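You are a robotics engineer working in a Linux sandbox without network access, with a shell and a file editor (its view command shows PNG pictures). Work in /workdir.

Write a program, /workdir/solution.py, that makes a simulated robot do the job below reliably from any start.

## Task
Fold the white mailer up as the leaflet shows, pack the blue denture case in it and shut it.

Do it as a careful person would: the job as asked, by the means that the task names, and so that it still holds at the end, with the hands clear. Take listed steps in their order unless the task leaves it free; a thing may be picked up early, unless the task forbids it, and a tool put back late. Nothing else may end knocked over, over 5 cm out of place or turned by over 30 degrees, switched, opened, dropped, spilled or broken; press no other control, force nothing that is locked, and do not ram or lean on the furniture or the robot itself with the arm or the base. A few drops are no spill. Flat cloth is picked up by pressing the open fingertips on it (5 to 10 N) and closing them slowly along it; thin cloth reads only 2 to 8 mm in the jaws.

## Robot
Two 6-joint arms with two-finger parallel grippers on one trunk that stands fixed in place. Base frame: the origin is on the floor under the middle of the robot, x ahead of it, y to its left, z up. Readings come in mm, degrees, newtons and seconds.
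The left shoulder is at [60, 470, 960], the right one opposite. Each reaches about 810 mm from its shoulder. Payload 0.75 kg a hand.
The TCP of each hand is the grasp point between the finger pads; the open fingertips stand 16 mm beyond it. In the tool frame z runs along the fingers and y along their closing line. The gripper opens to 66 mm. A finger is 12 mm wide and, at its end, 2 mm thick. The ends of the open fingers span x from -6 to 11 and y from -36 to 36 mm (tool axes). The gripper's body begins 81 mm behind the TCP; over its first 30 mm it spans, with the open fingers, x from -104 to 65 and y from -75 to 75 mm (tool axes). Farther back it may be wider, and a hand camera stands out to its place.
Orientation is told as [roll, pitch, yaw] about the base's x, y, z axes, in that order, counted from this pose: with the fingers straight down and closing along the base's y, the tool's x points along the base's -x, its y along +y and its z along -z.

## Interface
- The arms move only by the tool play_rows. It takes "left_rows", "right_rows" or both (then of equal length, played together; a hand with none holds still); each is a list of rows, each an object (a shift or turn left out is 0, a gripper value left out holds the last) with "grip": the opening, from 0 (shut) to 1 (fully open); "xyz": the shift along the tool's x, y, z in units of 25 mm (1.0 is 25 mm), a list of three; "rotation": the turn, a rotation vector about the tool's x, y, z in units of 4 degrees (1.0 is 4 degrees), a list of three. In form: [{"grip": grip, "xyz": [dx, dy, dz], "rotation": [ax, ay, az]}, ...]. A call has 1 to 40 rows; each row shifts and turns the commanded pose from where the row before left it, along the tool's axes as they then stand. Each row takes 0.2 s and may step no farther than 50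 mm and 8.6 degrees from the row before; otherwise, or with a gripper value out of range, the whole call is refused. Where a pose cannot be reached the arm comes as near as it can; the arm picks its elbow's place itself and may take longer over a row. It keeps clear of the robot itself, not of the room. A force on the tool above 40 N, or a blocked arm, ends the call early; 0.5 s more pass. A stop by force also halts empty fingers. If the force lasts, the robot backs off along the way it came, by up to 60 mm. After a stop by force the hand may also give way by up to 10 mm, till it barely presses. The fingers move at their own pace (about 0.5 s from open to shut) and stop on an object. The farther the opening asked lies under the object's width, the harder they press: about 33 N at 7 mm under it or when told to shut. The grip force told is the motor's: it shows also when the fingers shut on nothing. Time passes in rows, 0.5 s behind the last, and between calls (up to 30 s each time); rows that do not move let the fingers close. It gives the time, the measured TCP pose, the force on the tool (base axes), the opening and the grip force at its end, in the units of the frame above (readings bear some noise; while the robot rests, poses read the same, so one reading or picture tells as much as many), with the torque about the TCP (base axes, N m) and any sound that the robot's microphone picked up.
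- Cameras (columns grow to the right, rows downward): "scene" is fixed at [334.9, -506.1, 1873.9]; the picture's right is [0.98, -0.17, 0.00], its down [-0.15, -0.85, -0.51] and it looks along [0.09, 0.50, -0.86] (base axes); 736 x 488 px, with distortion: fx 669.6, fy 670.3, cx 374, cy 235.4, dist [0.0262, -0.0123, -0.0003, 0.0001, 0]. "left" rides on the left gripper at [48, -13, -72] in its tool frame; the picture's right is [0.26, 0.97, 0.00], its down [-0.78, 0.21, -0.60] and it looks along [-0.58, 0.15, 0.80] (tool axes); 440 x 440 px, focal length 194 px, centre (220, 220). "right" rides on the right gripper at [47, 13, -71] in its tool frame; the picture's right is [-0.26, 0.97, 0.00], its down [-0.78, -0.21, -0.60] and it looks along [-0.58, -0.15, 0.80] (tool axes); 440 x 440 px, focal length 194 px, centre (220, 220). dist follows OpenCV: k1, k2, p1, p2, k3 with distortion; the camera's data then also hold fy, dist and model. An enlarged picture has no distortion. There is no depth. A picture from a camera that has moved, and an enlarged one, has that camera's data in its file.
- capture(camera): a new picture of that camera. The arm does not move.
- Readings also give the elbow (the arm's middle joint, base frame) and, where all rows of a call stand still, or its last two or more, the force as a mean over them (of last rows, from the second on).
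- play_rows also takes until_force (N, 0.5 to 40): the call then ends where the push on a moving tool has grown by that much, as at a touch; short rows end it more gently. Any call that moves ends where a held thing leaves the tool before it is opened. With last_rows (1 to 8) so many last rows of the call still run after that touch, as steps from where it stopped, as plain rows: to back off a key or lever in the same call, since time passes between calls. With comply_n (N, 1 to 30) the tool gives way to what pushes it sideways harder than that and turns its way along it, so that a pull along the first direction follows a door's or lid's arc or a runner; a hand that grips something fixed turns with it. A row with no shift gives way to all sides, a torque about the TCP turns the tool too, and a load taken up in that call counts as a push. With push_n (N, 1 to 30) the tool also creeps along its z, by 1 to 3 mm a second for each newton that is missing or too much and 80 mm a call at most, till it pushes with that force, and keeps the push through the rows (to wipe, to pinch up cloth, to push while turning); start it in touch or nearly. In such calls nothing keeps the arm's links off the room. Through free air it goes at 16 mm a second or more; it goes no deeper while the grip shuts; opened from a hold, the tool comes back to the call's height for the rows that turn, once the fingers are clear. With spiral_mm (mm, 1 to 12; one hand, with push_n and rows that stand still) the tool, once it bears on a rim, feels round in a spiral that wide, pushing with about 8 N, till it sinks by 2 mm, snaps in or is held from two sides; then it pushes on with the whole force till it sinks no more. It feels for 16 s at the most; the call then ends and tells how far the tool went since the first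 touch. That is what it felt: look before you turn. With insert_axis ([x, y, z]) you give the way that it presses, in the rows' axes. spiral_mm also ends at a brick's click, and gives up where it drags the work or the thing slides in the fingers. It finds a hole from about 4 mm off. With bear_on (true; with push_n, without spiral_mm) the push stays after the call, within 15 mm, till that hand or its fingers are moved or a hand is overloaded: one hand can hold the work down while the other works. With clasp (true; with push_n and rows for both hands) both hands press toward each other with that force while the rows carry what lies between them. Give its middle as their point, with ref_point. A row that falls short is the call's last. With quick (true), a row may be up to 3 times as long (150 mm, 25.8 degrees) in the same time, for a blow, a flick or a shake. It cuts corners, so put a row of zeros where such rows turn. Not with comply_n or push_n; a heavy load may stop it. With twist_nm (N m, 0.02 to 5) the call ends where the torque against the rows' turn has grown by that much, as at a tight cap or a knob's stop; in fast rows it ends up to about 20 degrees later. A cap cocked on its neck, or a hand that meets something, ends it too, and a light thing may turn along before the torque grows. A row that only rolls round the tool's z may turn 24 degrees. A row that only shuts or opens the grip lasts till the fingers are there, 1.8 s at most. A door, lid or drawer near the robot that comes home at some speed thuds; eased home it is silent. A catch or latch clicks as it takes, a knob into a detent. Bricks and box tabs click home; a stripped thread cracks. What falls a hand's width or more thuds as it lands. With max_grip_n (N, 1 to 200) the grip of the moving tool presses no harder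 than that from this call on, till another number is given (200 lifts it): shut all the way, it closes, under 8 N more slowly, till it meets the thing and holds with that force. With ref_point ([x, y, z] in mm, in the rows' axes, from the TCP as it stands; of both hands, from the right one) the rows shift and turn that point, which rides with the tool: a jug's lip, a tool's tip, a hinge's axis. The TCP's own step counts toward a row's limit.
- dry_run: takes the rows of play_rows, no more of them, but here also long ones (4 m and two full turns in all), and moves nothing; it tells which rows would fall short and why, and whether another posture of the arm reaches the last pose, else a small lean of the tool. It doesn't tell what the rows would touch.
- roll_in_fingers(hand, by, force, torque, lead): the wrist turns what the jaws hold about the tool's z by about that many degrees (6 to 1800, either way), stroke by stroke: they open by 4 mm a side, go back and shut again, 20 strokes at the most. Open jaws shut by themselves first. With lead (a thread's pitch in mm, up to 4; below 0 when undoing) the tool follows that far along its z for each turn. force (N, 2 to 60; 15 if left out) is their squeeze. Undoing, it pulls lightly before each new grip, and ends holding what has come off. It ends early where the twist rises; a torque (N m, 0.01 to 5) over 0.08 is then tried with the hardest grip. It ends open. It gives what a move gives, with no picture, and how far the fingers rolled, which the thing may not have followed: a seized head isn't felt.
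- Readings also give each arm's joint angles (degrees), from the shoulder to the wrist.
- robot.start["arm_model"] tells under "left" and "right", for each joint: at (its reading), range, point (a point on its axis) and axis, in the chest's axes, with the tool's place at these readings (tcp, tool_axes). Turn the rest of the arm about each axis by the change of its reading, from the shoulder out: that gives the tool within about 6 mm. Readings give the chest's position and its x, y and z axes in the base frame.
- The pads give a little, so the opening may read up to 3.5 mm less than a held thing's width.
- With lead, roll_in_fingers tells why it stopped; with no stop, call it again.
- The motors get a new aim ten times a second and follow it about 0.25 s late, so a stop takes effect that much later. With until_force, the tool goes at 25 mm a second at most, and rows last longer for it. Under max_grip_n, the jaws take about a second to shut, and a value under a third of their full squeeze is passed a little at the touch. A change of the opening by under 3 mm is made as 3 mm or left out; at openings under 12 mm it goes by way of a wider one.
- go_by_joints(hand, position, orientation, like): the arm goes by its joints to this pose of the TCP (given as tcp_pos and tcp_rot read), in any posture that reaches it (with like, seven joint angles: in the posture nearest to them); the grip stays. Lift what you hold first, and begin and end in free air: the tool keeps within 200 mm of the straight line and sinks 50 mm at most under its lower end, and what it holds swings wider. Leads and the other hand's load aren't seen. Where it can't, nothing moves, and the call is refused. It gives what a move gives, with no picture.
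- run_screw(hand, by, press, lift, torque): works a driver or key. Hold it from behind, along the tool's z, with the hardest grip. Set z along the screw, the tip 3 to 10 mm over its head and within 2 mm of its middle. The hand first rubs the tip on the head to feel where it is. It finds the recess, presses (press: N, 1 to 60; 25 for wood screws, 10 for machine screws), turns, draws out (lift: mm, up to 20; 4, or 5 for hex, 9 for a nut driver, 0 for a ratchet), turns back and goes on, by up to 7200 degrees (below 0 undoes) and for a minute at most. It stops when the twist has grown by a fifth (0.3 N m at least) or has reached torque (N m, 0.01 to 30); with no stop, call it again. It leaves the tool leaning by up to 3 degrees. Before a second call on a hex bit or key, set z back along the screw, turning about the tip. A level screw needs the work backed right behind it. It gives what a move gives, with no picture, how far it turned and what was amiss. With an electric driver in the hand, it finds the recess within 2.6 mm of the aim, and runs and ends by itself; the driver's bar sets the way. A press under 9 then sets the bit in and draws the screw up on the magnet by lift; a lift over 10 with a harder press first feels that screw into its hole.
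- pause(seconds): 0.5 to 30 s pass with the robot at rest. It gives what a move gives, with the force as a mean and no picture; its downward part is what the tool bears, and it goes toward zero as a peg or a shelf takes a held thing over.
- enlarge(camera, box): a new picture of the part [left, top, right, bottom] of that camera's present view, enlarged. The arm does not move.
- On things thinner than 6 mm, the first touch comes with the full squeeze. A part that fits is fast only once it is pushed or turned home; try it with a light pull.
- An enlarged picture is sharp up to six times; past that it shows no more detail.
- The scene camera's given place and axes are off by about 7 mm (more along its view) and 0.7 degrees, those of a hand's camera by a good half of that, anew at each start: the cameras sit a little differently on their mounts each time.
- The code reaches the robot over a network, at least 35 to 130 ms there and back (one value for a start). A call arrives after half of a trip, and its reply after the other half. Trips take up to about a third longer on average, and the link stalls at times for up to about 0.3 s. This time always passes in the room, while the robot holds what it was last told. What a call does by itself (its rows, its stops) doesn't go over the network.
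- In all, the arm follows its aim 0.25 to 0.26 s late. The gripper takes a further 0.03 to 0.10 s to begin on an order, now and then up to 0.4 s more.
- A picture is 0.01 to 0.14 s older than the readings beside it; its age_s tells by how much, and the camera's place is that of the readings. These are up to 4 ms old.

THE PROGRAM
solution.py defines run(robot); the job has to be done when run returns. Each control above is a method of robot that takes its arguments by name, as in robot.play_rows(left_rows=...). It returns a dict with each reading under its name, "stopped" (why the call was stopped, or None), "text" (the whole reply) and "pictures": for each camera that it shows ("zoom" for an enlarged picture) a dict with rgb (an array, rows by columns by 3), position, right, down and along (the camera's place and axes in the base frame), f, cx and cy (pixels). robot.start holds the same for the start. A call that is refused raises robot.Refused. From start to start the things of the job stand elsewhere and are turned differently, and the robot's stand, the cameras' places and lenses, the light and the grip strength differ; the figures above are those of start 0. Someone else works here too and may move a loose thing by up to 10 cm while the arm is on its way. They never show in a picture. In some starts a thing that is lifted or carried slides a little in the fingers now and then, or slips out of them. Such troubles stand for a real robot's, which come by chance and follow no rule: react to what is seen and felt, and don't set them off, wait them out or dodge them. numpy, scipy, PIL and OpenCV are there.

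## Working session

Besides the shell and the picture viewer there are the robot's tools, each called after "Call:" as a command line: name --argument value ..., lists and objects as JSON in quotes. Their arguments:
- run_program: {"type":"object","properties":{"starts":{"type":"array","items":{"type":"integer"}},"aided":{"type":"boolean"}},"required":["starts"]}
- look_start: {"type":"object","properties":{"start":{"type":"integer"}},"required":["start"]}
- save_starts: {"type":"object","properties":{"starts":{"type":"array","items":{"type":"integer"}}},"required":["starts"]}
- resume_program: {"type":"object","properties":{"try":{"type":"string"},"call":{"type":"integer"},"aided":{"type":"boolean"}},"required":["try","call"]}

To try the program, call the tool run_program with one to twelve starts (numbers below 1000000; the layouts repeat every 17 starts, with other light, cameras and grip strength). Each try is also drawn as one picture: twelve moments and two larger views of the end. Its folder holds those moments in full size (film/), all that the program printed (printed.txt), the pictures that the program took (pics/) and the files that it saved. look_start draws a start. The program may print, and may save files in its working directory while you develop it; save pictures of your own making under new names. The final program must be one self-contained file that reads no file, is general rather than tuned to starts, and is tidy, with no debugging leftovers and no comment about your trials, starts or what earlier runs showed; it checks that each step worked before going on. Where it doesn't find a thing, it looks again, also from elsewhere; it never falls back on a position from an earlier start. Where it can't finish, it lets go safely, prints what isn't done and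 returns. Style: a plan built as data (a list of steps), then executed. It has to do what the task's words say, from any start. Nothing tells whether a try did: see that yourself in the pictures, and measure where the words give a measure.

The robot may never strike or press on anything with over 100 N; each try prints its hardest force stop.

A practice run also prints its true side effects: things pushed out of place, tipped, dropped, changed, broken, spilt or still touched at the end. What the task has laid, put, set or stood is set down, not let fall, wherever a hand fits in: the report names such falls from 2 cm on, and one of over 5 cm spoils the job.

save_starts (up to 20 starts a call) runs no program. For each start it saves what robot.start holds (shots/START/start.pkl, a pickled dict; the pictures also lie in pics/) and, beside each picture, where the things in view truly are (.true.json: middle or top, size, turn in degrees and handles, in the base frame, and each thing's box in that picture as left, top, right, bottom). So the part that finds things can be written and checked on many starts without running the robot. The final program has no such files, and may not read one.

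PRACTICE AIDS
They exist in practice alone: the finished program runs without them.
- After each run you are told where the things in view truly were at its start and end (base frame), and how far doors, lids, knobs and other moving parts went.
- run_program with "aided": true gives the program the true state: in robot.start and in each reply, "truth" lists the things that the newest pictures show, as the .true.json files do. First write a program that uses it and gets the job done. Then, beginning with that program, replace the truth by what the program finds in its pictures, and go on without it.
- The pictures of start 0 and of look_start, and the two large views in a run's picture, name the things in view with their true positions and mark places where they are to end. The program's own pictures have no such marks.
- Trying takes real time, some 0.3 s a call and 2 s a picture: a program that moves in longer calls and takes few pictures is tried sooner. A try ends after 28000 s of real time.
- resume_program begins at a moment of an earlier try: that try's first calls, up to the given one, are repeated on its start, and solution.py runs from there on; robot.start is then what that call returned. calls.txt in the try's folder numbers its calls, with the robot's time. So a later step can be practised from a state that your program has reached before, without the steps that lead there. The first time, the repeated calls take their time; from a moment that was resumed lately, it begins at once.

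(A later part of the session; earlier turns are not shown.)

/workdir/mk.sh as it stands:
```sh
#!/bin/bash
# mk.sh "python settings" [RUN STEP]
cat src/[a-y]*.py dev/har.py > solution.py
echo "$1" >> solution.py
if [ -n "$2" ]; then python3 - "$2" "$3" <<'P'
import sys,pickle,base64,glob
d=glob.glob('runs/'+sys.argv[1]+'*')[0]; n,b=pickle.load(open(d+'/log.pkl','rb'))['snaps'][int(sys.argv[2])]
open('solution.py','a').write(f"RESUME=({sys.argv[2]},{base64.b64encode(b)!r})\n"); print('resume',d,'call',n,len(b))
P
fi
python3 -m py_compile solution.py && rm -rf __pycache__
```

```bash
cd /workdir && ./mk.sh "USE_TRUTH=False" && cat dev/t41.py dev/snap.py dev/pp.sh && ls runs | tail -20 && ls shots/15 shots/15/pics && cat shots/15/pics/*scene*.true.json | head -c 3000
```

```text
exec(open('/workdir/dev/snap.py').read())
ims=[]
for run in sys.argv[1:]:
    b,V,S=views_of(run); lines,weights=0.,.5
    for view in V+[S]:
        chart=Chart(view,b.box[2,3],2.); slope=chart.slope[...,0]+1j*chart.slope[...,1]
        w=chart.seen*(view.focal[0]/np.linalg.norm(chart.points-view.frame[:3,3],axis=2))**2
        lines,weights=lines+w*slope**2/(np.abs(slope)**2+.0009),weights+w
    im=cv2.cvtColor(np.clip(np.abs(lines/weights)*400,0,255).astype(np.uint8),cv2.COLOR_GRAY2BGR); im[weights<.8]=(80,0,0)
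    for p in chart.indices(place(b.room.edge,[(x,0,0) for x in range(-900,900,20)])): cv2.circle(im,tuple(int(x) for x in p),1,(0,255,255),-1)
    ims+=[im[::-1,::-1][:,30:530].copy(),room_pic(b)]
tile(ims,2)
exec(open('/workdir/dev/all.py').read())
import zlib,base64
def load(run,step):
    d=glob.glob('/workdir/runs/'+run+'*')[0]; n,blob=pickle.load(open(d+'/log.pkl','rb'))['snaps'][step]
    def rich(o):
        if isinstance(o,tuple) and len(o)==3 and isinstance(o[0],str) and o[0]=='OBJ':
            x=globals()[o[1]].__new__(globals()[o[1]]); x.__dict__.update({k:rich(v) for k,v in o[2].items()}); return x
        if isinstance(o,dict): return {k:rich(v) for k,v in o.items()}
        return o
    S=rich(pickle.loads(zlib.decompress(blob))); b=Bench.__new__(Bench); b.rig=Rig.__new__(Rig); b.rig.arms=S['arms']; b.eyes=S['eyes']; b.eyes.rig=b.rig
    b.room,b.box,b.case,b.angles,b.busy=S['room'],S['box'],S['case'],dict(S['angles']),set(); b.S=S; b.dir=d
    return b
def room_pic(b,extra=(),scale=2):
    R=b.room; ch=R.chart
    f=sorted(glob.glob(b.dir+'/pics/*_scene.png')); f=[x for x in f if int(x.split('/')[-1][:3])<62][-1]; v=View(loadpic(f)); v.frame=b.eyes.scene.frame
    c2=Chart(v,R.height,2.); im=gam(c2.rgb,.6); im[cv2.resize(R.free.astype(np.float32),im.shape[1::-1])<1]=(0,0,255)
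    def draw(at,ring,col):
        for p in c2.indices(place(at,ring)): cv2.circle(im,tuple(int(x) for x in p),1,col,-1)
    draw(R.overhang,RIM[::2],(0,255,0)); draw(R.work,box_points(np.eye(4),{'front':89,'back':89})[::2],(255,255,0))
    for at,ring,col in extra: draw(at,ring,col)
    return im[::-1,::-1][:,30:530].copy()
def views_of(run,step=3):
    b=load(run,step); D=pickle.load(open(b.dir+'/log.pkl','rb')); n=D['snaps'][step][0]; out=[]
    fs=[f for f in sorted(glob.glob(b.dir+'/pics/*.png')) if '/000_' not in f]
    caps=[e for e in D['log'] if e['name'] in('capture','enlarge')]; last=None; k=0; scene=None
    for e in D['log'][:n]:
        if e['name'] in('capture','enlarge'):
            f=fs[k]; k+=1; cam=e['kw']['camera']
            if cam in HANDS:
                a=copy.copy(b.rig.arms[cam]); a.read(last); v=View(loadpic(f)); v.frame=a.tool@b.eyes.mounts[cam]; out.append(v)
            elif e['name']=='capture': scene=View(loadpic(f)); scene.frame=b.eyes.scene.frame
        if 'left_joint angles' in e['reply']: last=e['reply']
    return b,out,scene
import copy
#!/bin/bash
# pp.sh RUN firststep laststep : compact log
d=$(ls -d runs/$1* | head -1)
sed -n "/==== $2 /,/==== $(( ${3:-$2} + 1 )) /p" $d/printed.txt | grep -v -E "^ *$|settle<| enla | capt |rest[^=]*$|travel[^=]*$|approach[^=]*$" | sed -E 's/ [0-9]+s (play|paus) / /; s/  +/ /g; s/\[ /[/g; s/\. / /g; s/\.\]/]/g; s/ w0//g' | ( [ -n "$4" ] && sed -E "s/ $4:e\[[^]]*\] F\[[^]]*\]( w[0-9]+)?//" || cat ) | cut -c1-200
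061_start1
061_start2
061_start4
061_start5
061_start6
061_start7
061_start9
062_start18
062_start19
062_start22
062_start23
062_start24
062_start27
062_start28
062_start29
062_start30
062_start33
063_start23
064_start24
065_start15
shots/15:
pics
start.pkl

shots/15/pics:
000_left.json
000_left.png
000_left.true.json
000_right.json
000_right.png
000_right.true.json
000_scene.json
000_scene.png
000_scene.true.json
{"time_s": 0.0, "things": [{"name": "white mailer", "centre": [378.0, -49.0, 741.0], "size": [156.0, 103.0, 3.0], "yaw": -112.0, "tilt": 0, "foot_top_z": [740.0, 743.0], "box": [314, 151, 392, 241]}, {"name": "blue denture case", "centre": [407.0, -329.0, 754.0], "size": [56.0, 80.0, 28.0], "yaw": 130.0, "tilt": 0, "foot_top_z": [740.0, 768.0], "box": [433, 314, 498, 391]}, {"name": "white mailer inside", "top": [382.0, -50.0, 743.0], "size": [112.0, 76.0], "yaw": -112.0}, {"name": "white mailer left front ear", "centre": [342.0, 70.0, 741.0], "handles": [[352.0, 84.0, 741.0]], "moves": "turns", "axis": [0.93, -0.37, 0.0], "pivot": [332.0, 50.0, 741.0], "now": -0.0, "shut_open": [90.0, 0.0], "box": [281, 130, 314, 155]}, {"name": "white mailer left outer wall", "centre": [417.0, 49.0, 741.0], "moves": "turns", "axis": [0.93, -0.37, 0.0], "pivot": [407.0, 24.0, 741.0], "now": -0.0, "shut_open": [90.0, 0.0], "box": [315, 124, 387, 153]}, {"name": "white mailer front wall", "centre": [306.0, -20.0, 741.0], "moves": "turns", "axis": [0.37, 0.93, 0.0], "pivot": [330.0, -30.0, 741.0], "now": 0.0, "shut_open": [90.0, 0.0], "box": [275, 154, 316, 241]}, {"name": "white mailer left wall top", "centre": [428.0, 77.0, 741.0], "moves": "turns", "axis": [0.93, -0.37, 0.0], "pivot": [426.0, 73.0, 741.0], "now": -0.0, "shut_open": [90.0, 0.0], "box": [318, 121, 383, 126]}, {"name":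 "white mailer left inner wall", "centre": [438.0, 104.0, 741.0], "handles": [[445.0, 121.0, 741.0]], "moves": "turns", "axis": [0.93, -0.37, 0.0], "pivot": [429.0, 80.0, 741.0], "now": -0.0, "shut_open": [90.0, 0.0], "box": [318, 97, 382, 123]}, {"name": "white mailer left back ear", "centre": [485.0, 13.0, 741.0], "handles": [[488.0, 31.0, 741.0]], "moves": "turns", "axis": [0.93, -0.37, 0.0], "pivot": [479.0, -8.0, 741.0], "now": 0.0, "shut_open": [90.0, 0.0], "box": [388, 139, 419, 153]}, {"name": "white mailer back wall", "centre": [451.0, -78.0, 741.0], "moves": "turns", "axis": [-0.37, -0.93, 0.0], "pivot": [426.0, -68.0, 741.0], "now": -0.0, "shut_open": [90.0, 0.0], "box": [387, 152, 432, 238]}, {"name": "white mailer right front ear", "centre": [271.0, -111.0, 741.0], "handles": [[268.0, -128.0, 741.0]], "moves": "turns", "axis": [-0.93, 0.37, 0.0], "pivot": [277.0, -89.0, 741.0], "now": -0.0, "shut_open": [90.0, 0.0], "box": [276, 239, 312, 270]}, {"name": "white mailer right outer wall", "centre": [339.0, -146.0, 741.0], "moves": "turns", "axis": [-0.93, 0.37, 0.0], "pivot": [349.0, -122.0, 741.0], "now": -0.0, "shut_open": [90.0, 0.0], "box": [312, 239, 395, 276]}, {"name": "white mailer right inner wall", "centre": [318.0, -201.0, 741.0], "handles": [[311.0, -218.0, 741.0]], "moves": "turns", "axis": [-0.93, 0.37, 0.0], "pivot": [327.0, -177.0, 741.0], "now": -0.0, "shut_open": [90.0, 0.0], "box": [316, 277, 392, 317]}, {"name": "white mailer right wall top", "centre": [328.0, -174.0, 741.0], "moves": "turns", "axis": [-0.93, 0.37, 0.0], "pivot": [330.0, -171.0, 741.0], 
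```

View /workdir/runs/065_start15/pics/000_scene.png

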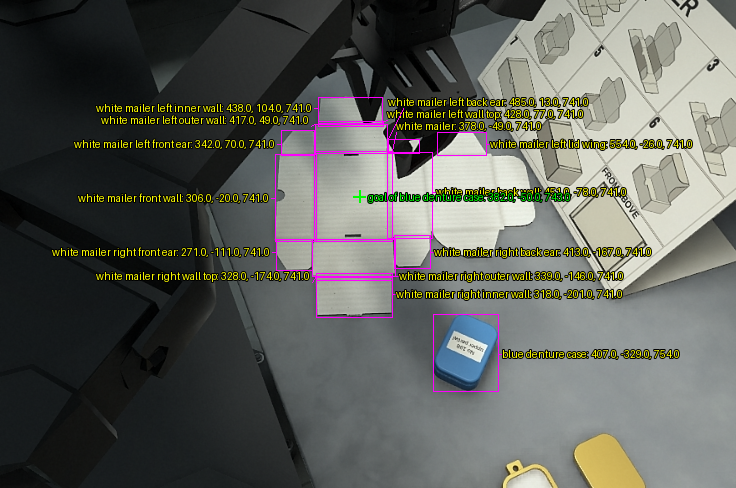

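```bash
cd /workdir && OMP_NUM_THREADS=1 python3 dev/t41.py 049_start15; ls runs/049_start15/pics | head -80 | tr '\n' ' '; tail -5 runs/049_start15/printed.txt | cut -c1-400; grep -n "def find_bench_edge" -A45 src/*.py
```

```text
000_left.json 000_left.png 000_right.json 000_right.png 000_scene.json 000_scene.png 003_scene.json 003_scene.png 004_zoom.json 004_zoom.png 007_left.json 007_left.png 009_left.json 009_left.png 012_left.json 012_left.png 014_left.json 014_left.png 017_left.json 017_left.png 020_left.json 020_left.png 022_left.json 022_left.png 025_left.json 025_left.png 027_left.json 027_left.png 030_left.json 030_left.png 032_left.json 032_left.png 035_left.json 035_left.png 038_zoom.json 038_zoom.png 042_right.json 042_right.png 045_right.json 045_right.png 048_right.json 048_right.png 050_right.json 050_right.png 053_right.json 053_right.png 055_right.json 055_right.png 058_right.json 058_right.png 060_right.json 060_right.png 063_right.json 063_right.png 066_right.json 066_right.png 068_right.json 068_right.png 071_right.json 071_right.png 073_zoom.json 073_zoom.png r [ 61.  29.  89.  -9.  32. 152.] True
r [ 70.  26. 113. -93.  41. 155.] True
moved [ 0.1  0.   0.3 -0. ] 591 619
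                                                                                                                                                                                                                                                                                                                                                                                                                
miss 0.57 22 [376.3 -49.5 739. ] -112.1 [378.0, -49.0, 741.0] y-112.0 t0  [-1.5  0.6 -0.7  3.1 -0.4  2.6] [-0.3 -0.3  0.2  0.5  0.6 -0.8] cpu 9
src/d_eye.py:169:def find_bench_edge(views, blank):
src/d_eye.py-170-    """The edge of the bench at which the hands can best work, as a frame on it with its y pointing inward.
src/d_eye.py-171-    Only lines at the bench's height fall together when pictures from many places are laid on its plane."""
src/d_eye.py-172-    lines, weights = 0.0, 0.5
src/d_eye.py-173-    for view in views:
src/d_eye.py-174-        chart = Chart(view, blank[2, 3], 2.0)
src/d_eye.py-175-        slope = chart.slope[..., 0] + 1j * chart.slope[..., 1]
src/d_eye.py-176-        weight = chart.seen * (view.focal[0] / np.linalg.norm(chart.points - view.frame[:3, 3], axis=2)) ** 2
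src/d_eye.py-177-        lines, weights = lines + weight * slope ** 2 / (np.abs(slope) ** 2 + 0.0009), weights + weight
src/d_eye.py-178-    chosen = (chart.cells[..., 0] > PLATE_X + 30) & (clearance(chart, blank_cover(chart, [blank])) > 5) & (weights > 0.8)
src/d_eye.py-179-    cells, lines, found = chart.cells[chosen], (lines / weights)[chosen], []
src/d_eye.py-180-    for heading in np.arange(80.0, 280.0, 0.5):
src/d_eye.py-181-        normal = turn_z(heading)[:2, 0]
src/d_eye.py-182-        votes = 2.0 * (lines * np.exp(-2j * np.radians(heading))).real.clip(0)
src/d_eye.py-183-        where = (cells @ normal + 1200.0) / 2.0
src/d_eye.py-184-        score = sum(np.bincount(where.astype(int) + k, votes * share, 1200)
src/d_eye.py-185-                    for k, share in enumerate((1 - where % 1, where % 1)))
src/d_eye.py-186-        score = score - np.maximum(np.roll(score, 4), np.roll(score, -4))
src/d_eye.py-187-        far = 2.0 * np.arange(1200) - 1200.0
src/d_eye.py-188-        score[far < blank[:2, 3] @ normal + 30] = 0
src/d_eye.py-189-        found.append((score.max(), heading, far[score.argmax()]))
src/d_eye.py-190-    plain = [line for line in found if line[0] > 90]
src/d_eye.py-191-    if not plain:
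src/d_eye.py-192-        return None
src/d_eye.py-193-    _, heading, far = max(plain, key=lambda line: (abs(line[1] - 225) < 25, line[0]))
src/d_eye.py-194-    return level(*(far * turn_z(heading)[:2, 0]), blank[2, 3], heading + 90)
src/d_eye.py-195-
src/d_eye.py-196-
src/d_eye.py-197-CASE_WIDTH, CASE_LENGTH, CASE_HEIGHT = 56.0, 80.0, 28.0
src/d_eye.py-198-
src/d_eye.py-199-
src/d_eye.py-200-def case_hull(corner=14.0):
src/d_eye.py-201-    ring = np.radians(np.arange(0.0, 360.0, 15.0) + 7.5)
src/d_eye.py-202-    ring = np.stack([np.cos(ring), np.sin(ring)], 1)
src/d_eye.py-203-    middles = np.sign(ring) * (CASE_WIDTH / 2 - corner, CASE_LENGTH / 2 - corner)
src/d_eye.py-204-    return np.vstack([np.c_[middles + (corner - inset) * ring, np.full(len(ring), z)]
src/d_eye.py-205-                      for inset, z in ((2.5, 0.5), (0.0, 4.0), (0.0, CASE_HEIGHT - 4.0), (3.0, CASE_HEIGHT))])
src/d_eye.py-206-
src/d_eye.py-207-
src/d_eye.py-208-CASE_HULL = case_hull()
src/d_eye.py-209-
src/d_eye.py-210-
src/d_eye.py-211-def blueness(rgb):
src/d_eye.py-212-    rgb = cv2.GaussianBlur(rgb, (0, 0), 0.7)
src/d_eye.py-213-    return (rgb[..., 2] - rgb[..., 0]) / (rgb.sum(2) / 1.5 + 20)
src/d_eye.py-214-Traceback (most recent call last):
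  File "/workdir/dev/t41.py", line 4, in <module>
    b,V,S=views_of(run); lines,weights=0.,.5
          ~~~~~~~~^^^^^
  File "<string>", line 23, in views_of
  File "<string>", line 4, in load
TypeError: list indices must be integers or slices, not str
```

View /workdir/pics/t.png

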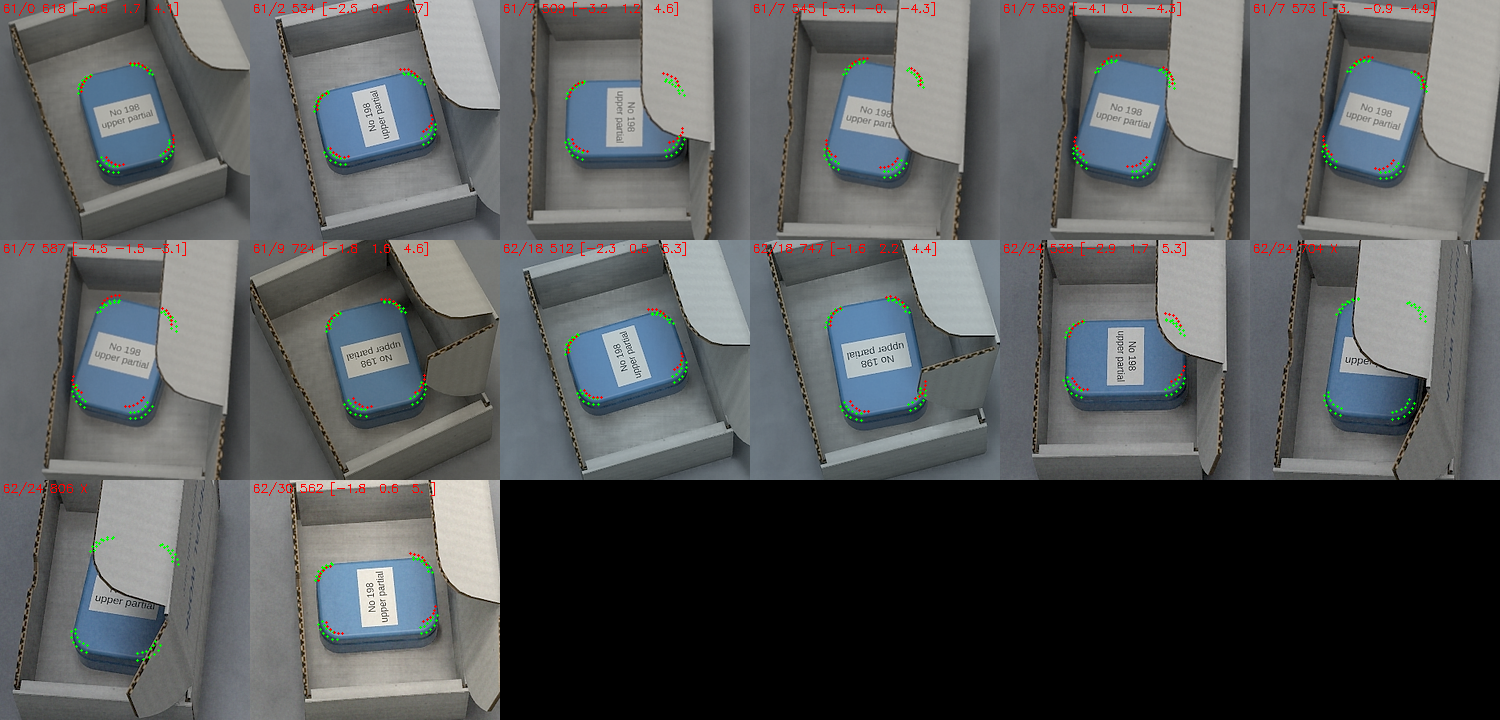

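Call:
run_program --starts '[49,35,36,39,41,45,46]' --aided true

```text
start 49: the program ran to its end; ended at 434 s after 222 calls; force stops 0; side effects: none; picture: runs/066_start49/film.png
truly, at the start (base frame, mm): white mailer middle [378.0, -49.0, 741.0], turned -112.0 degrees; blue denture case middle [407.0, -329.0, 754.0], turned 130.0 degrees; white mailer inside top [382.0, -50.0, 743.0], turned -112.0 degrees; flask lid middle [484.0, -510.0, 745.0], turned -90.0 degrees; white mailer right lid wing middle [490.0, -186.0, 741.0], turned to 0.0 degrees (shut 90.0, open 0.0); flask middle middle [394.0, -510.0, 750.0], turned -90.0 degrees; white mailer right back ear middle [413.0, -167.0, 741.0], turned to 0.0 degrees (shut 90.0, open 0.0); white mailer front wall middle [306.0, -20.0, 741.0], turned to 0.0 degrees (shut 90.0, open 0.0); white mailer left front ear middle [342.0, 70.0, 741.0], turned to -0.0 degrees (shut 90.0, open 0.0); white mailer right inner wall middle [318.0, -201.0, 741.0], turned to -0.0 degrees (shut 90.0, open 0.0); white mailer right wall top middle [328.0, -174.0, 741.0], turned to -0.0 degrees (shut 90.0, open 0.0); flask bottom middle [304.0, -510.0, 754.0], turned -90.0 degrees; white mailer left outer wall middle [417.0, 49.0, 741.0], turned to -0.0 degrees (shut 90.0, open 0.0); white mailer tuck flap middle [589.0, -132.0, 741.0], turned to -0.0 degrees (shut 90.0, open 0.0); white mailer right outer wall middle [339.0, -146.0, 741.0], turned to -0.0 degrees (shut 90.0, open 0.0); white mailer lid middle [521.0, -106.0, 741.0], turned to -0.0 degrees (shut 90.0, open 0.0)
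truly, at the end (base frame, mm): white mailer middle [369.0, 127.0, 742.0], turned -178.0 degrees; blue denture case middle [407.0, -329.0, 754.0], turned 130.0 degrees; white mailer inside top [369.0, 123.0, 743.0], turned -178.0 degrees; flask middle middle [394.0, -510.0, 750.0], turned -90.0 degrees; flask bottom middle [304.0, -510.0, 754.0], turned -90.0 degrees; flask middle middle [394.0, -635.0, 750.0], turned -90.0 degrees; flask bottom middle [304.0, -635.0, 754.0], turned -90.0 degrees; flask lid middle [484.0, -510.0, 745.0], turned -90.0 degrees; white mailer front wall middle [367.0, 204.0, 742.0], turned to 0.0 degrees (shut 90.0, open 0.0); white mailer right front ear middle [270.0, 201.0, 742.0], turned to 0.0 degrees (shut 90.0, open 0.0); flask lid middle [484.0, -635.0, 745.0], turned -90.0 degrees; white mailer left front ear middle [464.0, 206.0, 742.0], turned to 0.0 degrees (shut 90.0, open 0.0); white mailer right outer wall middle [264.0, 124.0, 742.0], turned to 0.0 degrees (shut 90.0, open 0.0); white mailer right wall top middle [234.0, 123.0, 742.0], turned to 0.0 degrees (shut 90.0, open 0.0); white mailer right inner wall middle [205.0, 122.0, 742.0], turned to 0.0 degrees (shut 90.0, open 0.0); white mailer left outer wall middle [474.0, 129.0, 742.0], turned to 0.0 degrees (shut 90.0, open 0.0)
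truly, parts that move: white mailer right lid wing turns from 90 (shut) to 0 (open) degrees: 0 at the start, 0 to 0.1 on the way, 0.1 at the end; white mailer right back ear turns from 90 (shut) to 0 (open) degrees: 0 at the start, 0 to 0 on the way, 0 at the end; white mailer front wall turns from 90 (shut) to 0 (open) degrees: 0 at the start, 0 to 0 on the way, 0 at the end; white mailer left front ear turns from 90 (shut) to 0 (open) degrees: -0 at the start, -0 to -0 on the way, 0 at the end; white mailer right inner wall turns from 90 (shut) to 0 (open) degrees: -0 at the start, -0 to -0 on the way, 0 at the end; white mailer right wall top turns from 90 (shut) to 0 (open) degrees: -0 at the start, -0 to -0 on the way, 0 at the end; white mailer left outer wall turns from 90 (shut) to 0 (open) degrees: -0 at the start, -0 to -0 on the way, 0 at the end; white mailer tuck flap turns from 90 (shut) to 0 (open) degrees: -0 at the start, -0 to -0 on the way, 0 at the end
                                                                                                                                                                                                                                                                                                                                                                                                                                                                                                                                                                                                                                                                                                                                                                                                                                                                                                                                                                                                                                                                                                                                                                                                                                                                                                                                                                                                                                                                    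                                                                                                                                                                                                                                                                                                                                                                                                                                                                                                                                                                                                                                                                                                                                                                                                                                                                                                                                                                            
0@0 1@2 2@107 3@110() 4@111(4,4) 5@159 6@193(6,6,6,6) FAILED fold the front wall up: the left arm cannot reach its work | calls 222 t 434 cpu 39 |

start 35: the program ran to its end; ended at 1197 s after 652 calls; force stops 0; side effects: none; picture: runs/066_start35/film.png
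truly, at the start (base frame, mm): white mailer middle [362.0, 41.0, 741.0], turned -64.0 degrees; blue denture case middle [624.0, -137.0, 754.0], turned 70.0 degrees; white mailer inside top [365.0, 42.0, 743.0], turned -64.0 degrees; white mailer left outer wall middle [315.0, 135.0, 741.0], turned to -0.0 degrees (shut 90.0, open 0.0); white mailer left wall top middle [302.0, 162.0, 741.0], turned to -0.0 degrees (shut 90.0, open 0.0); white mailer left inner wall middle [289.0, 188.0, 741.0], turned to -0.0 degrees (shut 90.0, open 0.0); white mailer left back ear middle [387.0, 162.0, 741.0], turned to 0.0 degrees (shut 90.0, open 0.0); white mailer left front ear middle [250.0, 94.0, 741.0], turned to -0.0 degrees (shut 90.0, open 0.0); white mailer right inner wall middle [434.0, -106.0, 741.0], turned to -0.0 degrees (shut 90.0, open 0.0); white mailer back wall middle [432.0, 75.0, 741.0], turned to -0.0 degrees (shut 90.0, open 0.0); white mailer right wall top middle [421.0, -80.0, 741.0], turned to -0.0 degrees (shut 90.0, open 0.0); white mailer right front ear middle [336.0, -80.0, 741.0], turned to -0.0 degrees (shut 90.0, open 0.0); white mailer front wall middle [292.0, 6.0, 741.0], turned to 0.0 degrees (shut 90.0, open 0.0); white mailer left lid wing middle [463.0, 186.0, 741.0], turned to 0.0 degrees (shut 90.0, open 0.0); white mailer right outer wall middle [408.0, -54.0, 741.0], turned to -0.0 degrees (shut 90.0, open 0.0); white mailer lid middle [500.0, 109.0, 741.0], turned to -0.0 degrees (shut 90.0, open 0.0)
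truly, at the end (base frame, mm): white mailer middle [386.0, 64.0, 741.0], turned -79.0 degrees; white mailer left wall top middle [371.0, 138.0, 794.0], turned to 94.2 degrees (shut 90.0, open 0.0); white mailer left outer wall middle [371.0, 141.0, 768.0], turned to 89.5 degrees (shut 90.0, open 0.0); white mailer left lid wing middle [374.0, 129.0, 773.0], turned to 91.7 degrees (shut 90.0, open 0.0); white mailer left front ear middle [343.0, 132.0, 767.0], turned to 89.4 degrees (shut 90.0, open 0.0); white mailer left inner wall middle [372.0, 134.0, 768.0], turned to 85.0 degrees (shut 90.0, open 0.0); white mailer lid middle [387.0, 64.0, 792.0], turned to 91.4 degrees (shut 90.0, open 0.0); white mailer back wall middle [436.0, 74.0, 768.0], turned to 91.1 degrees (shut 90.0, open 0.0); white mailer front wall middle [335.0, 54.0, 768.0], turned to 89.3 degrees (shut 90.0, open 0.0); white mailer tuck flap middle [338.0, 54.0, 767.0], turned to 88.1 degrees (shut 90.0, open 0.0); white mailer right wall top middle [401.0, -10.0, 794.0], turned to 93.8 degrees (shut 90.0, open 0.0); white mailer right front ear middle [372.0, -16.0, 767.0], turned to 89.5 degrees (shut 90.0, open 0.0); white mailer right outer wall middle [402.0, -13.0, 768.0], turned to 89.5 degrees (shut 90.0, open 0.0)
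truly, parts that move: white mailer left outer wall turns from 90 (shut) to 0 (open) degrees: -0 at the start, -0 to 90.7 on the way, 89.5 at the end; white mailer left wall top turns from 90 (shut) to 0 (open) degrees: -0 at the start, -0 to 95.1 on the way, 94.2 at the end; white mailer left inner wall turns from 90 (shut) to 0 (open) degrees: -0 at the start, -0 to 110.2 on the way, 85 at the end; white mailer left back ear turns from 90 (shut) to 0 (open) degrees: 0 at the start, -7.9 to 150.8 on the way, 89.4 at the end; white mailer left front ear turns from 90 (shut) to 0 (open) degrees: -0 at the start, -8.7 to 157.7 on the way, 89.4 at the end; white mailer right inner wall turns from 90 (shut) to 0 (open) degrees: -0 at the start, -0 to 109.5 on the way, 85.4 at the end; white mailer back wall turns from 90 (shut) to 0 (open) degrees: -0 at the start, -0 to 140 on the way, 91.1 at the end; white mailer right wall top turns from 90 (shut) to 0 (open) degrees: -0 at the start, -0.2 to 98.4 on the way, 93.8 at the end
                                                                                                                                                                                                                                                                                                                                                                                                                                                                                                                                                                                                                                                                                                                                                                                                                                                                                                                                                                                                                                                                                                                                                                                                                                                                                                                                                                                                              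                                                                                                                                                                                                                                                                                                                                                                                                                                                                                                                                                                                                                                                                                                                                                                                                                                                                                                                                                                                                         
0@0 1@2 2@55 3@58() 4@59 5@78 6@113 7@138 8@170 9@191 10@203 11@252 12@302 13@358 14@406 15@443(15,15) 16@483 17@504(9,17) 18@550 19@587(19,19) | calls 652 t 1197 cpu 87 |

start 36: the program ran to its end; ended at 1179 s after 671 calls; force stops 0; side effects: none; picture: runs/066_start36/film.png
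truly, at the start (base frame, mm): white mailer middle [401.0, 190.0, 741.0], turned -73.0 degrees; blue denture case middle [567.0, 7.0, 754.0], turned 118.0 degrees; white mailer inside top [405.0, 191.0, 743.0], turned -73.0 degrees; white mailer right front ear middle [357.0, 74.0, 741.0], turned to -0.0 degrees (shut 90.0, open 0.0); white mailer right inner wall middle [450.0, 33.0, 741.0], turned to -0.0 degrees (shut 90.0, open 0.0); white mailer right wall top middle [442.0, 61.0, 741.0], turned to -0.0 degrees (shut 90.0, open 0.0); white mailer right outer wall middle [433.0, 89.0, 741.0], turned to -0.0 degrees (shut 90.0, open 0.0); white mailer front wall middle [327.0, 166.0, 741.0], turned to 0.0 degrees (shut 90.0, open 0.0); white mailer right back ear middle [503.0, 120.0, 741.0], turned to 0.0 degrees (shut 90.0, open 0.0); white mailer left inner wall middle [352.0, 346.0, 741.0], turned to -0.0 degrees (shut 90.0, open 0.0); white mailer back wall middle [476.0, 213.0, 741.0], turned to -0.0 degrees (shut 90.0, open 0.0); white mailer left back ear middle [445.0, 305.0, 741.0], turned to 0.0 degrees (shut 90.0, open 0.0); white mailer left wall top middle [361.0, 318.0, 741.0], turned to -0.0 degrees (shut 90.0, open 0.0); leaflet middle [677.0, 402.0, 873.0], turned -44.0 degrees; flask bottom middle [576.0, -146.0, 754.0], turned -45.0 degrees; white mailer left lid wing middle [523.0, 318.0, 741.0], turned to 0.0 degrees (shut 90.0, open 0.0)
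truly, at the end (base frame, mm): white mailer middle [398.0, 56.0, 741.0], turned -77.0 degrees; white mailer inside top [402.0, 57.0, 743.0], turned -77.0 degrees; white mailer left wall top middle [380.0, 129.0, 794.0], turned to 94.1 degrees (shut 90.0, open 0.0); white mailer left outer wall middle [379.0, 132.0, 768.0], turned to 89.5 degrees (shut 90.0, open 0.0); white mailer left lid wing middle [383.0, 122.0, 773.0], turned to 88.8 degrees (shut 90.0, open 0.0); white mailer left back ear middle [408.0, 136.0, 766.0], turned to 89.4 degrees (shut 90.0, open 0.0); white mailer left inner wall middle [381.0, 125.0, 768.0], turned to 85.1 degrees (shut 90.0, open 0.0); white mailer left front ear middle [351.0, 122.0, 767.0], turned to 89.4 degrees (shut 90.0, open 0.0); white mailer lid middle [398.0, 56.0, 792.0], turned to 91.4 degrees (shut 90.0, open 0.0); leaflet middle [677.0, 402.0, 873.0], turned -44.0 degrees; white mailer back wall middle [447.0, 68.0, 768.0], turned to 91.1 degrees (shut 90.0, open 0.0); white mailer tuck flap middle [350.0, 44.0, 767.0], turned to 88.0 degrees (shut 90.0, open 0.0); white mailer front wall middle [347.0, 44.0, 768.0], turned to 89.3 degrees (shut 90.0, open 0.0); white mailer right wall top middle [415.0, -17.0, 794.0], turned to 94.1 degrees (shut 90.0, open 0.0)
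truly, parts that move: white mailer right front ear turns from 90 (shut) to 0 (open) degrees: -0 at the start, -2.8 to 154.8 on the way, 89.5 at the end; white mailer right inner wall turns from 90 (shut) to 0 (open) degrees: -0 at the start, -0 to 108.8 on the way, 85.1 at the end; white mailer right wall top turns from 90 (shut) to 0 (open) degrees: -0 at the start, -0.2 to 98.4 on the way, 94.1 at the end; white mailer right outer wall turns from 90 (shut) to 0 (open) degrees: -0 at the start, -0.1 to 90.5 on the way, 89.5 at the end; white mailer front wall turns from 90 (shut) to 0 (open) degrees: 0 at the start, 0 to 135.8 on the way, 89.3 at the end; white mailer right back ear turns from 90 (shut) to 0 (open) degrees: 0 at the start, -7.7 to 150 on the way, 89.4 at the end; white mailer left inner wall turns from 90 (shut) to 0 (open) degrees: -0 at the start, -0 to 110.4 on the way, 85.1 at the end; white mailer back wall turns from 90 (shut) to 0 (open) degrees: -0 at the start, -0.1 to 139.9 on the way, 91.1 at the end
                                                                                                                                                                                                                                                                                                                                                                                                                                                                                                                                                                                                                                                                                                                                                                                                                                                                                                                                                                                                                                                                                                                                                                                                                                                                                                                                                                                                         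                                                                                                                                                                                                                                                                                                                                                                                                                                                                                                                                                                                                                                                                                                                                                                                                                                                                                                                                                            
0@0 1@2 2@54 3@57() 4@58(4,4) 5@101 6@134 7@162 8@196 9@219 10@232 11@282 12@333 13@390 14@438 15@478(15,9,15) 16@546 17@569 18@600 19@633 | calls 671 t 1178 cpu 82 | 657:stopped in row 1 (left hand): the held thing left

start 39: the program ran to its end; ended at 1078 s after 599 calls; force stops 0; side effects: none; picture: runs/066_start39/film.png
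truly, at the start (base frame, mm): white mailer middle [339.0, 190.0, 741.0], turned -62.0 degrees; blue denture case middle [586.0, 35.0, 754.0], turned 112.0 degrees; white mailer inside top [342.0, 192.0, 743.0], turned -62.0 degrees; white mailer left lid wing middle [434.0, 339.0, 741.0], turned to 0.0 degrees (shut 90.0, open 0.0); white mailer left back ear middle [360.0, 312.0, 741.0], turned to 0.0 degrees (shut 90.0, open 0.0); leaflet middle [603.0, 489.0, 873.0], turned -44.0 degrees; white mailer lid middle [475.0, 263.0, 741.0], turned to -0.0 degrees (shut 90.0, open 0.0); white mailer left wall top middle [275.0, 309.0, 741.0], turned to -0.0 degrees (shut 90.0, open 0.0); white mailer back wall middle [407.0, 227.0, 741.0], turned to -0.0 degrees (shut 90.0, open 0.0); white mailer left outer wall middle [289.0, 282.0, 741.0], turned to -0.0 degrees (shut 90.0, open 0.0); white mailer left inner wall middle [261.0, 334.0, 741.0], turned to -0.0 degrees (shut 90.0, open 0.0); white mailer tuck flap middle [538.0, 298.0, 741.0], turned to -0.0 degrees (shut 90.0, open 0.0); white mailer right lid wing middle [516.0, 188.0, 741.0], turned to 0.0 degrees (shut 90.0, open 0.0); white mailer left front ear middle [225.0, 239.0, 741.0], turned to -0.0 degrees (shut 90.0, open 0.0); white mailer right back ear middle [452.0, 141.0, 741.0], turned to 0.0 degrees (shut 90.0, open 0.0); white mailer front wall middle [270.0, 153.0, 741.0], turned to 0.0 degrees (shut 90.0, open 0.0)
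truly, at the end (base frame, mm): white mailer middle [398.0, 61.0, 741.0], turned -80.0 degrees; blue denture case middle [581.0, -18.0, 754.0], turned 110.0 degrees; white mailer inside top [402.0, 62.0, 743.0], turned -80.0 degrees; white mailer left lid wing middle [443.0, 156.0, 844.0], turned to 3.0 degrees (shut 90.0, open 0.0); white mailer tuck flap middle [449.0, 70.0, 905.0], turned to 67.3 degrees (shut 90.0, open 0.0); white mailer left wall top middle [386.0, 135.0, 794.0], turned to 94.3 degrees (shut 90.0, open 0.0); white mailer left outer wall middle [385.0, 139.0, 768.0], turned to 89.5 degrees (shut 90.0, open 0.0); white mailer left inner wall middle [386.0, 132.0, 768.0], turned to 84.9 degrees (shut 90.0, open 0.0); white mailer left back ear middle [415.0, 140.0, 767.0], turned to 89.4 degrees (shut 90.0, open 0.0); white mailer lid middle [459.0, 71.0, 844.0], turned to -9.9 degrees (shut 90.0, open 0.0); leaflet middle [603.0, 489.0, 873.0], turned -44.0 degrees; white mailer front wall middle [347.0, 52.0, 768.0], turned to 89.5 degrees (shut 90.0, open 0.0); white mailer back wall middle [449.0, 70.0, 768.0], turned to 89.4 degrees (shut 90.0, open 0.0); white mailer right lid wing middle [473.0, -13.0, 844.0], turned to 0.0 degrees (shut 90.0, open 0.0)
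truly, parts that move: white mailer left lid wing turns from 90 (shut) to 0 (open) degrees: 0 at the start, 0 to 14.1 on the way, 3 at the end; white mailer left back ear turns from 90 (shut) to 0 (open) degrees: 0 at the start, -5.3 to 145.7 on the way, 89.4 at the end; white mailer lid turns from 90 (shut) to 0 (open) degrees: -0 at the start, -22.5 to 10.8 on the way, -9.9 at the end; white mailer left wall top turns from 90 (shut) to 0 (open) degrees: -0 at the start, -0 to 95.1 on the way, 94.3 at the end; white mailer back wall turns from 90 (shut) to 0 (open) degrees: -0 at the start, -0 to 138.2 on the way, 89.4 at the end; white mailer left outer wall turns from 90 (shut) to 0 (open) degrees: -0 at the start, -0 to 90.6 on the way, 89.5 at the end; white mailer left inner wall turns from 90 (shut) to 0 (open) degrees: -0 at the start, -0 to 111.2 on the way, 84.9 at the end; white mailer tuck flap turns from 90 (shut) to 0 (open) degrees: -0 at the start, -0 to 117.7 on the way, 67.3 at the end
                                                                                                                                                                                                                                                                                                                                                                                                                                                                                                                                                                                                                                                                                                                                                                                                                                                                                                                                                                                                                                                                                                                                                                                                                                                                                                                                                                                                                                    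                                                                                                                                                                                                                                                                                                                                                                                                                                                                                                                                                                                                                                                                                                                                                                                                                                                                                                                                                 
0@0 1@2 2@57 3@60 4@75(4,4) 5@121 6@155 7@182 8@216 9@238 10@250 11@300 12@351 13@408 14@459 15@498(15,15,15,9,15,15,15,15,15) FAILED pack the case: the case is not where it was | calls 599 t 1078 cpu 90 |

start 41: the program ran to its end; ended at 1118 s after 647 calls; force stops 0; side effects: none; picture: runs/066_start41/film.png
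truly, at the start (base frame, mm): white mailer middle [419.0, 47.0, 741.0], turned -56.0 degrees; blue denture case middle [651.0, -92.0, 754.0], turned -106.0 degrees; white mailer inside top [423.0, 49.0, 743.0], turned -56.0 degrees; white mailer left wall top middle [343.0, 158.0, 741.0], turned to -0.0 degrees (shut 90.0, open 0.0); white mailer left outer wall middle [360.0, 133.0, 741.0], turned to -0.0 degrees (shut 90.0, open 0.0); white mailer left inner wall middle [327.0, 182.0, 741.0], turned to -0.0 degrees (shut 90.0, open 0.0); white mailer left front ear middle [301.0, 84.0, 741.0], turned to -0.0 degrees (shut 90.0, open 0.0); white mailer left back ear middle [428.0, 170.0, 741.0], turned to 0.0 degrees (shut 90.0, open 0.0); white mailer front wall middle [355.0, 3.0, 741.0], turned to 0.0 degrees (shut 90.0, open 0.0); white mailer back wall middle [484.0, 91.0, 741.0], turned to -0.0 degrees (shut 90.0, open 0.0); white mailer left lid wing middle [499.0, 205.0, 741.0], turned to 0.0 degrees (shut 90.0, open 0.0); white mailer lid middle [547.0, 133.0, 741.0], turned to -0.0 degrees (shut 90.0, open 0.0); white mailer right front ear middle [411.0, -77.0, 741.0], turned to -0.0 degrees (shut 90.0, open 0.0); white mailer right outer wall middle [478.0, -40.0, 741.0], turned to -0.0 degrees (shut 90.0, open 0.0); white mailer right back ear middle [537.0, 9.0, 741.0], turned to 0.0 degrees (shut 90.0, open 0.0); white mailer right wall top middle [495.0, -65.0, 741.0], turned to -0.0 degrees (shut 90.0, open 0.0)
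truly, at the end (base frame, mm): white mailer middle [387.0, 57.0, 741.0], turned -77.0 degrees; blue denture case middle [388.0, 66.0, 757.0], turned 6.0 degrees; white mailer left wall top middle [369.0, 130.0, 794.0], turned to 94.2 degrees (shut 90.0, open 0.0); white mailer left outer wall middle [369.0, 133.0, 768.0], turned to 89.5 degrees (shut 90.0, open 0.0); white mailer left lid wing middle [372.0, 122.0, 773.0], turned to 90.5 degrees (shut 90.0, open 0.0); white mailer left inner wall middle [370.0, 126.0, 768.0], turned to 85.0 degrees (shut 90.0, open 0.0); white mailer left front ear middle [341.0, 123.0, 767.0], turned to 89.4 degrees (shut 90.0, open 0.0); white mailer lid middle [387.0, 57.0, 792.0], turned to 91.4 degrees (shut 90.0, open 0.0); white mailer back wall middle [436.0, 69.0, 768.0], turned to 91.1 degrees (shut 90.0, open 0.0); white mailer tuck flap middle [339.0, 46.0, 767.0], turned to 88.0 degrees (shut 90.0, open 0.0); white mailer front wall middle [336.0, 45.0, 768.0], turned to 89.3 degrees (shut 90.0, open 0.0)
truly, parts that move: white mailer left wall top turns from 90 (shut) to 0 (open) degrees: -0 at the start, -0 to 95.2 on the way, 94.2 at the end; white mailer left outer wall turns from 90 (shut) to 0 (open) degrees: -0 at the start, -0 to 90.7 on the way, 89.5 at the end; white mailer left inner wall turns from 90 (shut) to 0 (open) degrees: -0 at the start, -0 to 111.3 on the way, 85 at the end; white mailer left front ear turns from 90 (shut) to 0 (open) degrees: -0 at the start, -8.2 to 155.3 on the way, 89.4 at the end; white mailer left back ear turns from 90 (shut) to 0 (open) degrees: 0 at the start, -7.9 to 149.3 on the way, 89.4 at the end; white mailer front wall turns from 90 (shut) to 0 (open) degrees: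 0 at the start, 0 to 138.6 on the way, 89.3 at the end; white mailer back wall turns from 90 (shut) to 0 (open) degrees: -0 at the start, -0 to 140 on the way, 91.1 at the end; white mailer left lid wing turns from 90 (shut) to 0 (open) degrees: 0 at the start, 0 to 152.5 on the way, 90.5 at the end
                                                                                                                                                                                                                                                                                                                                                                                                                                                                                                                                                                                                                                                                                                                                                                                                                                                                                                                                                                                                                                                                                                                                                                                                                                                                                                                                                                                                                                                                                                                                                                                                                                                                                                                                                                                                                                                                                                                                                                                                                                                                                                                                                                                  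                                                                                                                                                                                                                                      
0@0 1@2 2@55 3@58() 4@59(4,4) 5@101 6@135 7@161 8@193 9@214 10@227 11@278 12@332 13@386 14@434 15@473(15,15) 16@510 17@532(9,17) 18@579 19@611 | calls 647 t 1118 cpu 76 |

start 45: the program ran to its end; ended at 1186 s after 659 calls; force stops 0; side effects: none; picture: runs/066_start45/film.png
truly, at the start (base frame, mm): white mailer middle [406.0, 127.0, 741.0], turned -64.0 degrees; blue denture case middle [633.0, 64.0, 754.0], turned 108.0 degrees; white mailer inside top [409.0, 129.0, 743.0], turned -64.0 degrees; white mailer right front ear middle [379.0, 6.0, 741.0], turned to -0.0 degrees (shut 90.0, open 0.0); white mailer right inner wall middle [477.0, -20.0, 741.0], turned to -0.0 degrees (shut 90.0, open 0.0); white mailer right wall top middle [464.0, 6.0, 741.0], turned to -0.0 degrees (shut 90.0, open 0.0); white mailer right outer wall middle [451.0, 33.0, 741.0], turned to -0.0 degrees (shut 90.0, open 0.0); white mailer front wall middle [336.0, 93.0, 741.0], turned to 0.0 degrees (shut 90.0, open 0.0); white mailer left front ear middle [294.0, 181.0, 741.0], turned to -0.0 degrees (shut 90.0, open 0.0); white mailer left outer wall middle [360.0, 222.0, 741.0], turned to -0.0 degrees (shut 90.0, open 0.0); white mailer left wall top middle [347.0, 249.0, 741.0], turned to -0.0 degrees (shut 90.0, open 0.0); white mailer left inner wall middle [334.0, 275.0, 741.0], turned to -0.0 degrees (shut 90.0, open 0.0); white mailer right back ear middle [517.0, 73.0, 741.0], turned to 0.0 degrees (shut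 90.0, open 0.0); white mailer left back ear middle [432.0, 248.0, 741.0], turned to 0.0 degrees (shut 90.0, open 0.0); white mailer back wall middle [476.0, 161.0, 741.0], turned to -0.0 degrees (shut 90.0, open 0.0); white mailer left lid wing middle [508.0, 272.0, 741.0], turned to 0.0 degrees (shut 90.0, open 0.0)
truly, at the end (base frame, mm): white mailer middle [381.0, 56.0, 741.0], turned -79.0 degrees; white mailer inside top [385.0, 57.0, 743.0], turned -79.0 degrees; white mailer left wall top middle [367.0, 130.0, 794.0], turned to 94.1 degrees (shut 90.0, open 0.0); white mailer left outer wall middle [367.0, 134.0, 768.0], turned to 89.5 degrees (shut 90.0, open 0.0); white mailer left lid wing middle [369.0, 123.0, 773.0], turned to 89.6 degrees (shut 90.0, open 0.0); white mailer left front ear middle [338.0, 125.0, 767.0], turned to 89.4 degrees (shut 90.0, open 0.0); white mailer left inner wall middle [368.0, 127.0, 768.0], turned to 85.1 degrees (shut 90.0, open 0.0); white mailer left back ear middle [395.0, 136.0, 766.0], turned to 89.4 degrees (shut 90.0, open 0.0); white mailer lid middle [382.0, 57.0, 792.0], turned to 91.5 degrees (shut 90.0, open 0.0); white mailer front wall middle [330.0, 47.0, 768.0], turned to 89.3 degrees (shut 90.0, open 0.0); white mailer tuck flap middle [333.0, 47.0, 767.0], turned to 88.0 degrees (shut 90.0, open 0.0); white mailer back wall middle [431.0, 66.0, 768.0], turned to 91.1 degrees (shut 90.0, open 0.0); white mailer right wall top middle [395.0, -17.0, 794.0], turned to 93.9 degrees (shut 90.0, open 0.0); white mailer right front ear middle [366.0, -23.0, 767.0], turned to 89.6 degrees (shut 90.0, open 0.0); leaflet middle [697.0, 324.0, 873.0], turned -54.0 degrees
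truly, parts that move: white mailer right front ear turns from 90 (shut) to 0 (open) degrees: -0 at the start, -6.6 to 156.6 on the way, 89.6 at the end; white mailer right inner wall turns from 90 (shut) to 0 (open) degrees: -0 at the start, -0 to 110.2 on the way, 85.3 at the end; white mailer right wall top turns from 90 (shut) to 0 (open) degrees: -0 at the start, -0.3 to 98.3 on the way, 93.9 at the end; white mailer right outer wall turns from 90 (shut) to 0 (open) degrees: -0 at the start, -0 to 90.5 on the way, 89.5 at the end; white mailer front wall turns from 90 (shut) to 0 (open) degrees: 0 at the start, 0 to 137.8 on the way, 89.3 at the end; white mailer left front ear turns from 90 (shut) to 0 (open) degrees: -0 at the start, -6.6 to 155.6 on the way, 89.4 at the end; white mailer left outer wall turns from 90 (shut) to 0 (open) degrees: -0 at the start, -0 to 90.6 on the way, 89.5 at the end; white mailer left wall top turns from 90 (shut) to 0 (open) degrees: -0 at the start, -0 to 95 on the way, 94.1 at the end
                                                                                                                                                                                                                                                                                                                                                                                                                                                                                                                                                                                                                                                                                                                                                                                                                                                                                                                                                                                                                                                                                                                                                                                                                                                                                                                                                                                                          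                                                                                                                                                                                                                                                                                                                                                                                                                                                                                                                                                                                                                                                                                                                                                                                                                                                                                                                                                         
0@0 1@2 2@57 3@60 4@76(4,4) 5@117 6@149 7@178 8@209 9@232 10@244 11@293 12@344 13@399 14@445 15@484(15,15) 16@521 17@543(9,17) 18@590 19@621 | calls 659 t 1186 cpu 82 | 645:stopped in row 1 (left hand): the held thing left

start 46: the program ran to its end; ended at 1073 s after 625 calls; force stops 0; side effects: lab box front is still touched; picture: runs/066_start46/film.png
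truly, at the start (base frame, mm): white mailer middle [328.0, 250.0, 741.0], turned -57.0 degrees; blue denture case middle [528.0, 101.0, 754.0], turned 94.0 degrees; white mailer inside top [331.0, 252.0, 743.0], turned -57.0 degrees; white mailer left back ear middle [339.0, 373.0, 741.0], turned to 0.0 degrees (shut 90.0, open 0.0); white mailer left lid wing middle [411.0, 407.0, 741.0], turned to 0.0 degrees (shut 90.0, open 0.0); white mailer left inner wall middle [238.0, 387.0, 741.0], turned to -0.0 degrees (shut 90.0, open 0.0); white mailer left wall top middle [254.0, 363.0, 741.0], turned to -0.0 degrees (shut 90.0, open 0.0); white mailer left outer wall middle [270.0, 338.0, 741.0], turned to -0.0 degrees (shut 90.0, open 0.0); white mailer lid middle [457.0, 335.0, 741.0], turned to -0.0 degrees (shut 90.0, open 0.0); white mailer back wall middle [393.0, 293.0, 741.0], turned to -0.0 degrees (shut 90.0, open 0.0); white mailer tuck flap middle [518.0, 374.0, 741.0], turned to -0.0 degrees (shut 90.0, open 0.0); white mailer left front ear middle [211.0, 290.0, 741.0], turned to -0.0 degrees (shut 90.0, open 0.0); leaflet middle [640.0, 445.0, 873.0], turned -46.0 degrees; white mailer front wall middle [263.0, 208.0, 741.0], turned to 0.0 degrees (shut 90.0, open 0.0); white mailer right lid wing middle [505.0, 263.0, 741.0], turned to 0.0 degrees (shut 90.0, open 0.0); white mailer right back ear middle [445.0, 211.0, 741.0], turned to 0.0 degrees (shut 90.0, open 0.0)
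truly, at the end (base frame, mm): white mailer middle [347.0, 336.0, 986.0], turned 61.0 degrees; white mailer front wall middle [356.0, 331.0, 1043.0], turned to 89.8 degrees (shut 90.0, open 0.0); white mailer right front ear middle [381.0, 403.0, 1025.0], turned to 89.4 degrees (shut 90.0, open 0.0); white mailer left wall top middle [274.0, 290.0, 1018.0], turned to 94.3 degrees (shut 90.0, open 0.0); white mailer right wall top middle [346.0, 422.0, 1018.0], turned to 94.5 degrees (shut 90.0, open 0.0); white mailer right inner wall middle [362.0, 409.0, 1002.0], turned to 84.7 degrees (shut 90.0, open 0.0); white mailer left outer wall middle [290.0, 277.0, 1002.0], turned to 89.5 degrees (shut 90.0, open 0.0); white mailer right outer wall middle [366.0, 415.0, 1002.0], turned to 89.5 degrees (shut 90.0, open 0.0); white mailer back wall middle [300.0, 361.0, 961.0], turned to 89.6 degrees (shut 90.0, open 0.0); white mailer left back ear middle [277.0, 288.0, 978.0], turned to 89.4 degrees (shut 90.0, open 0.0); white mailer right back ear middle [349.0, 420.0, 978.0], turned to 89.4 degrees (shut 90.0, open 0.0); white mailer lid middle [243.0, 392.0, 1000.0], turned to -9.5 degrees (shut 90.0, open 0.0); white mailer tuck flap middle [205.0, 413.0, 1046.0], turned to 65.3 degrees (shut 90.0, open 0.0); white mailer left lid wing middle [202.0, 317.0, 1001.0], turned to 3.6 degrees (shut 90.0, open 0.0); white mailer right lid wing middle [284.0, 468.0, 1000.0], turned to 0.0 degrees (shut 90.0, open 0.0); leaflet middle [640.0, 445.0, 873.0], turned -46.0 degrees
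truly, parts that move: white mailer left back ear turns from 90 (shut) to 0 (open) degrees: 0 at the start, -6.8 to 146.6 on the way, 89.4 at the end; white mailer left lid wing turns from 90 (shut) to 0 (open) degrees: 0 at the start, 0 to 14.7 on the way, 3.6 at the end; white mailer left inner wall turns from 90 (shut) to 0 (open) degrees: -0 at the start, -0 to 111.3 on the way, 84.9 at the end; white mailer left wall top turns from 90 (shut) to 0 (open) degrees: -0 at the start, -0 to 95.1 on the way, 94.3 at the end; white mailer left outer wall turns from 90 (shut) to 0 (open) degrees: -0 at the start, -0 to 90.7 on the way, 89.5 at the end; white mailer lid turns from 90 (shut) to 0 (open) degrees: -0 at the start, -22.6 to 12.9 on the way, -9.5 at the end; white mailer back wall turns from 90 (shut) to 0 (open) degrees: -0 at the start, -0 to 139.5 on the way, 89.6 at the end; white mailer tuck flap turns from 90 (shut) to 0 (open) degrees: -0 at the start, -0.1 to 117.2 on the way, 65.3 at the end
                                                                                                                                                                                                                                                                                                                                                                                                                                                                                                                                                                                                                                                                                                                                                                                                                                                                                                                                                                                                                                                                                                                                                                                                                                                                                                                                                                                                                                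                                                                                                                                                                                                                                                                                                                                                                                                                                                                                                                                                                                                                                                                                                                                                                                                                                                                                                                                                  
0@0 1@2 2@54 3@57 4@75(4,4) 5@122 6@154 7@181 8@218 9@243 10@256 11@307 12@356 13@412 14@464 15@507(15,9,15) 16@574 FAILED turn the case along the box: the mailer is not to be seen | calls 625 t 1073 cpu 92 |
```

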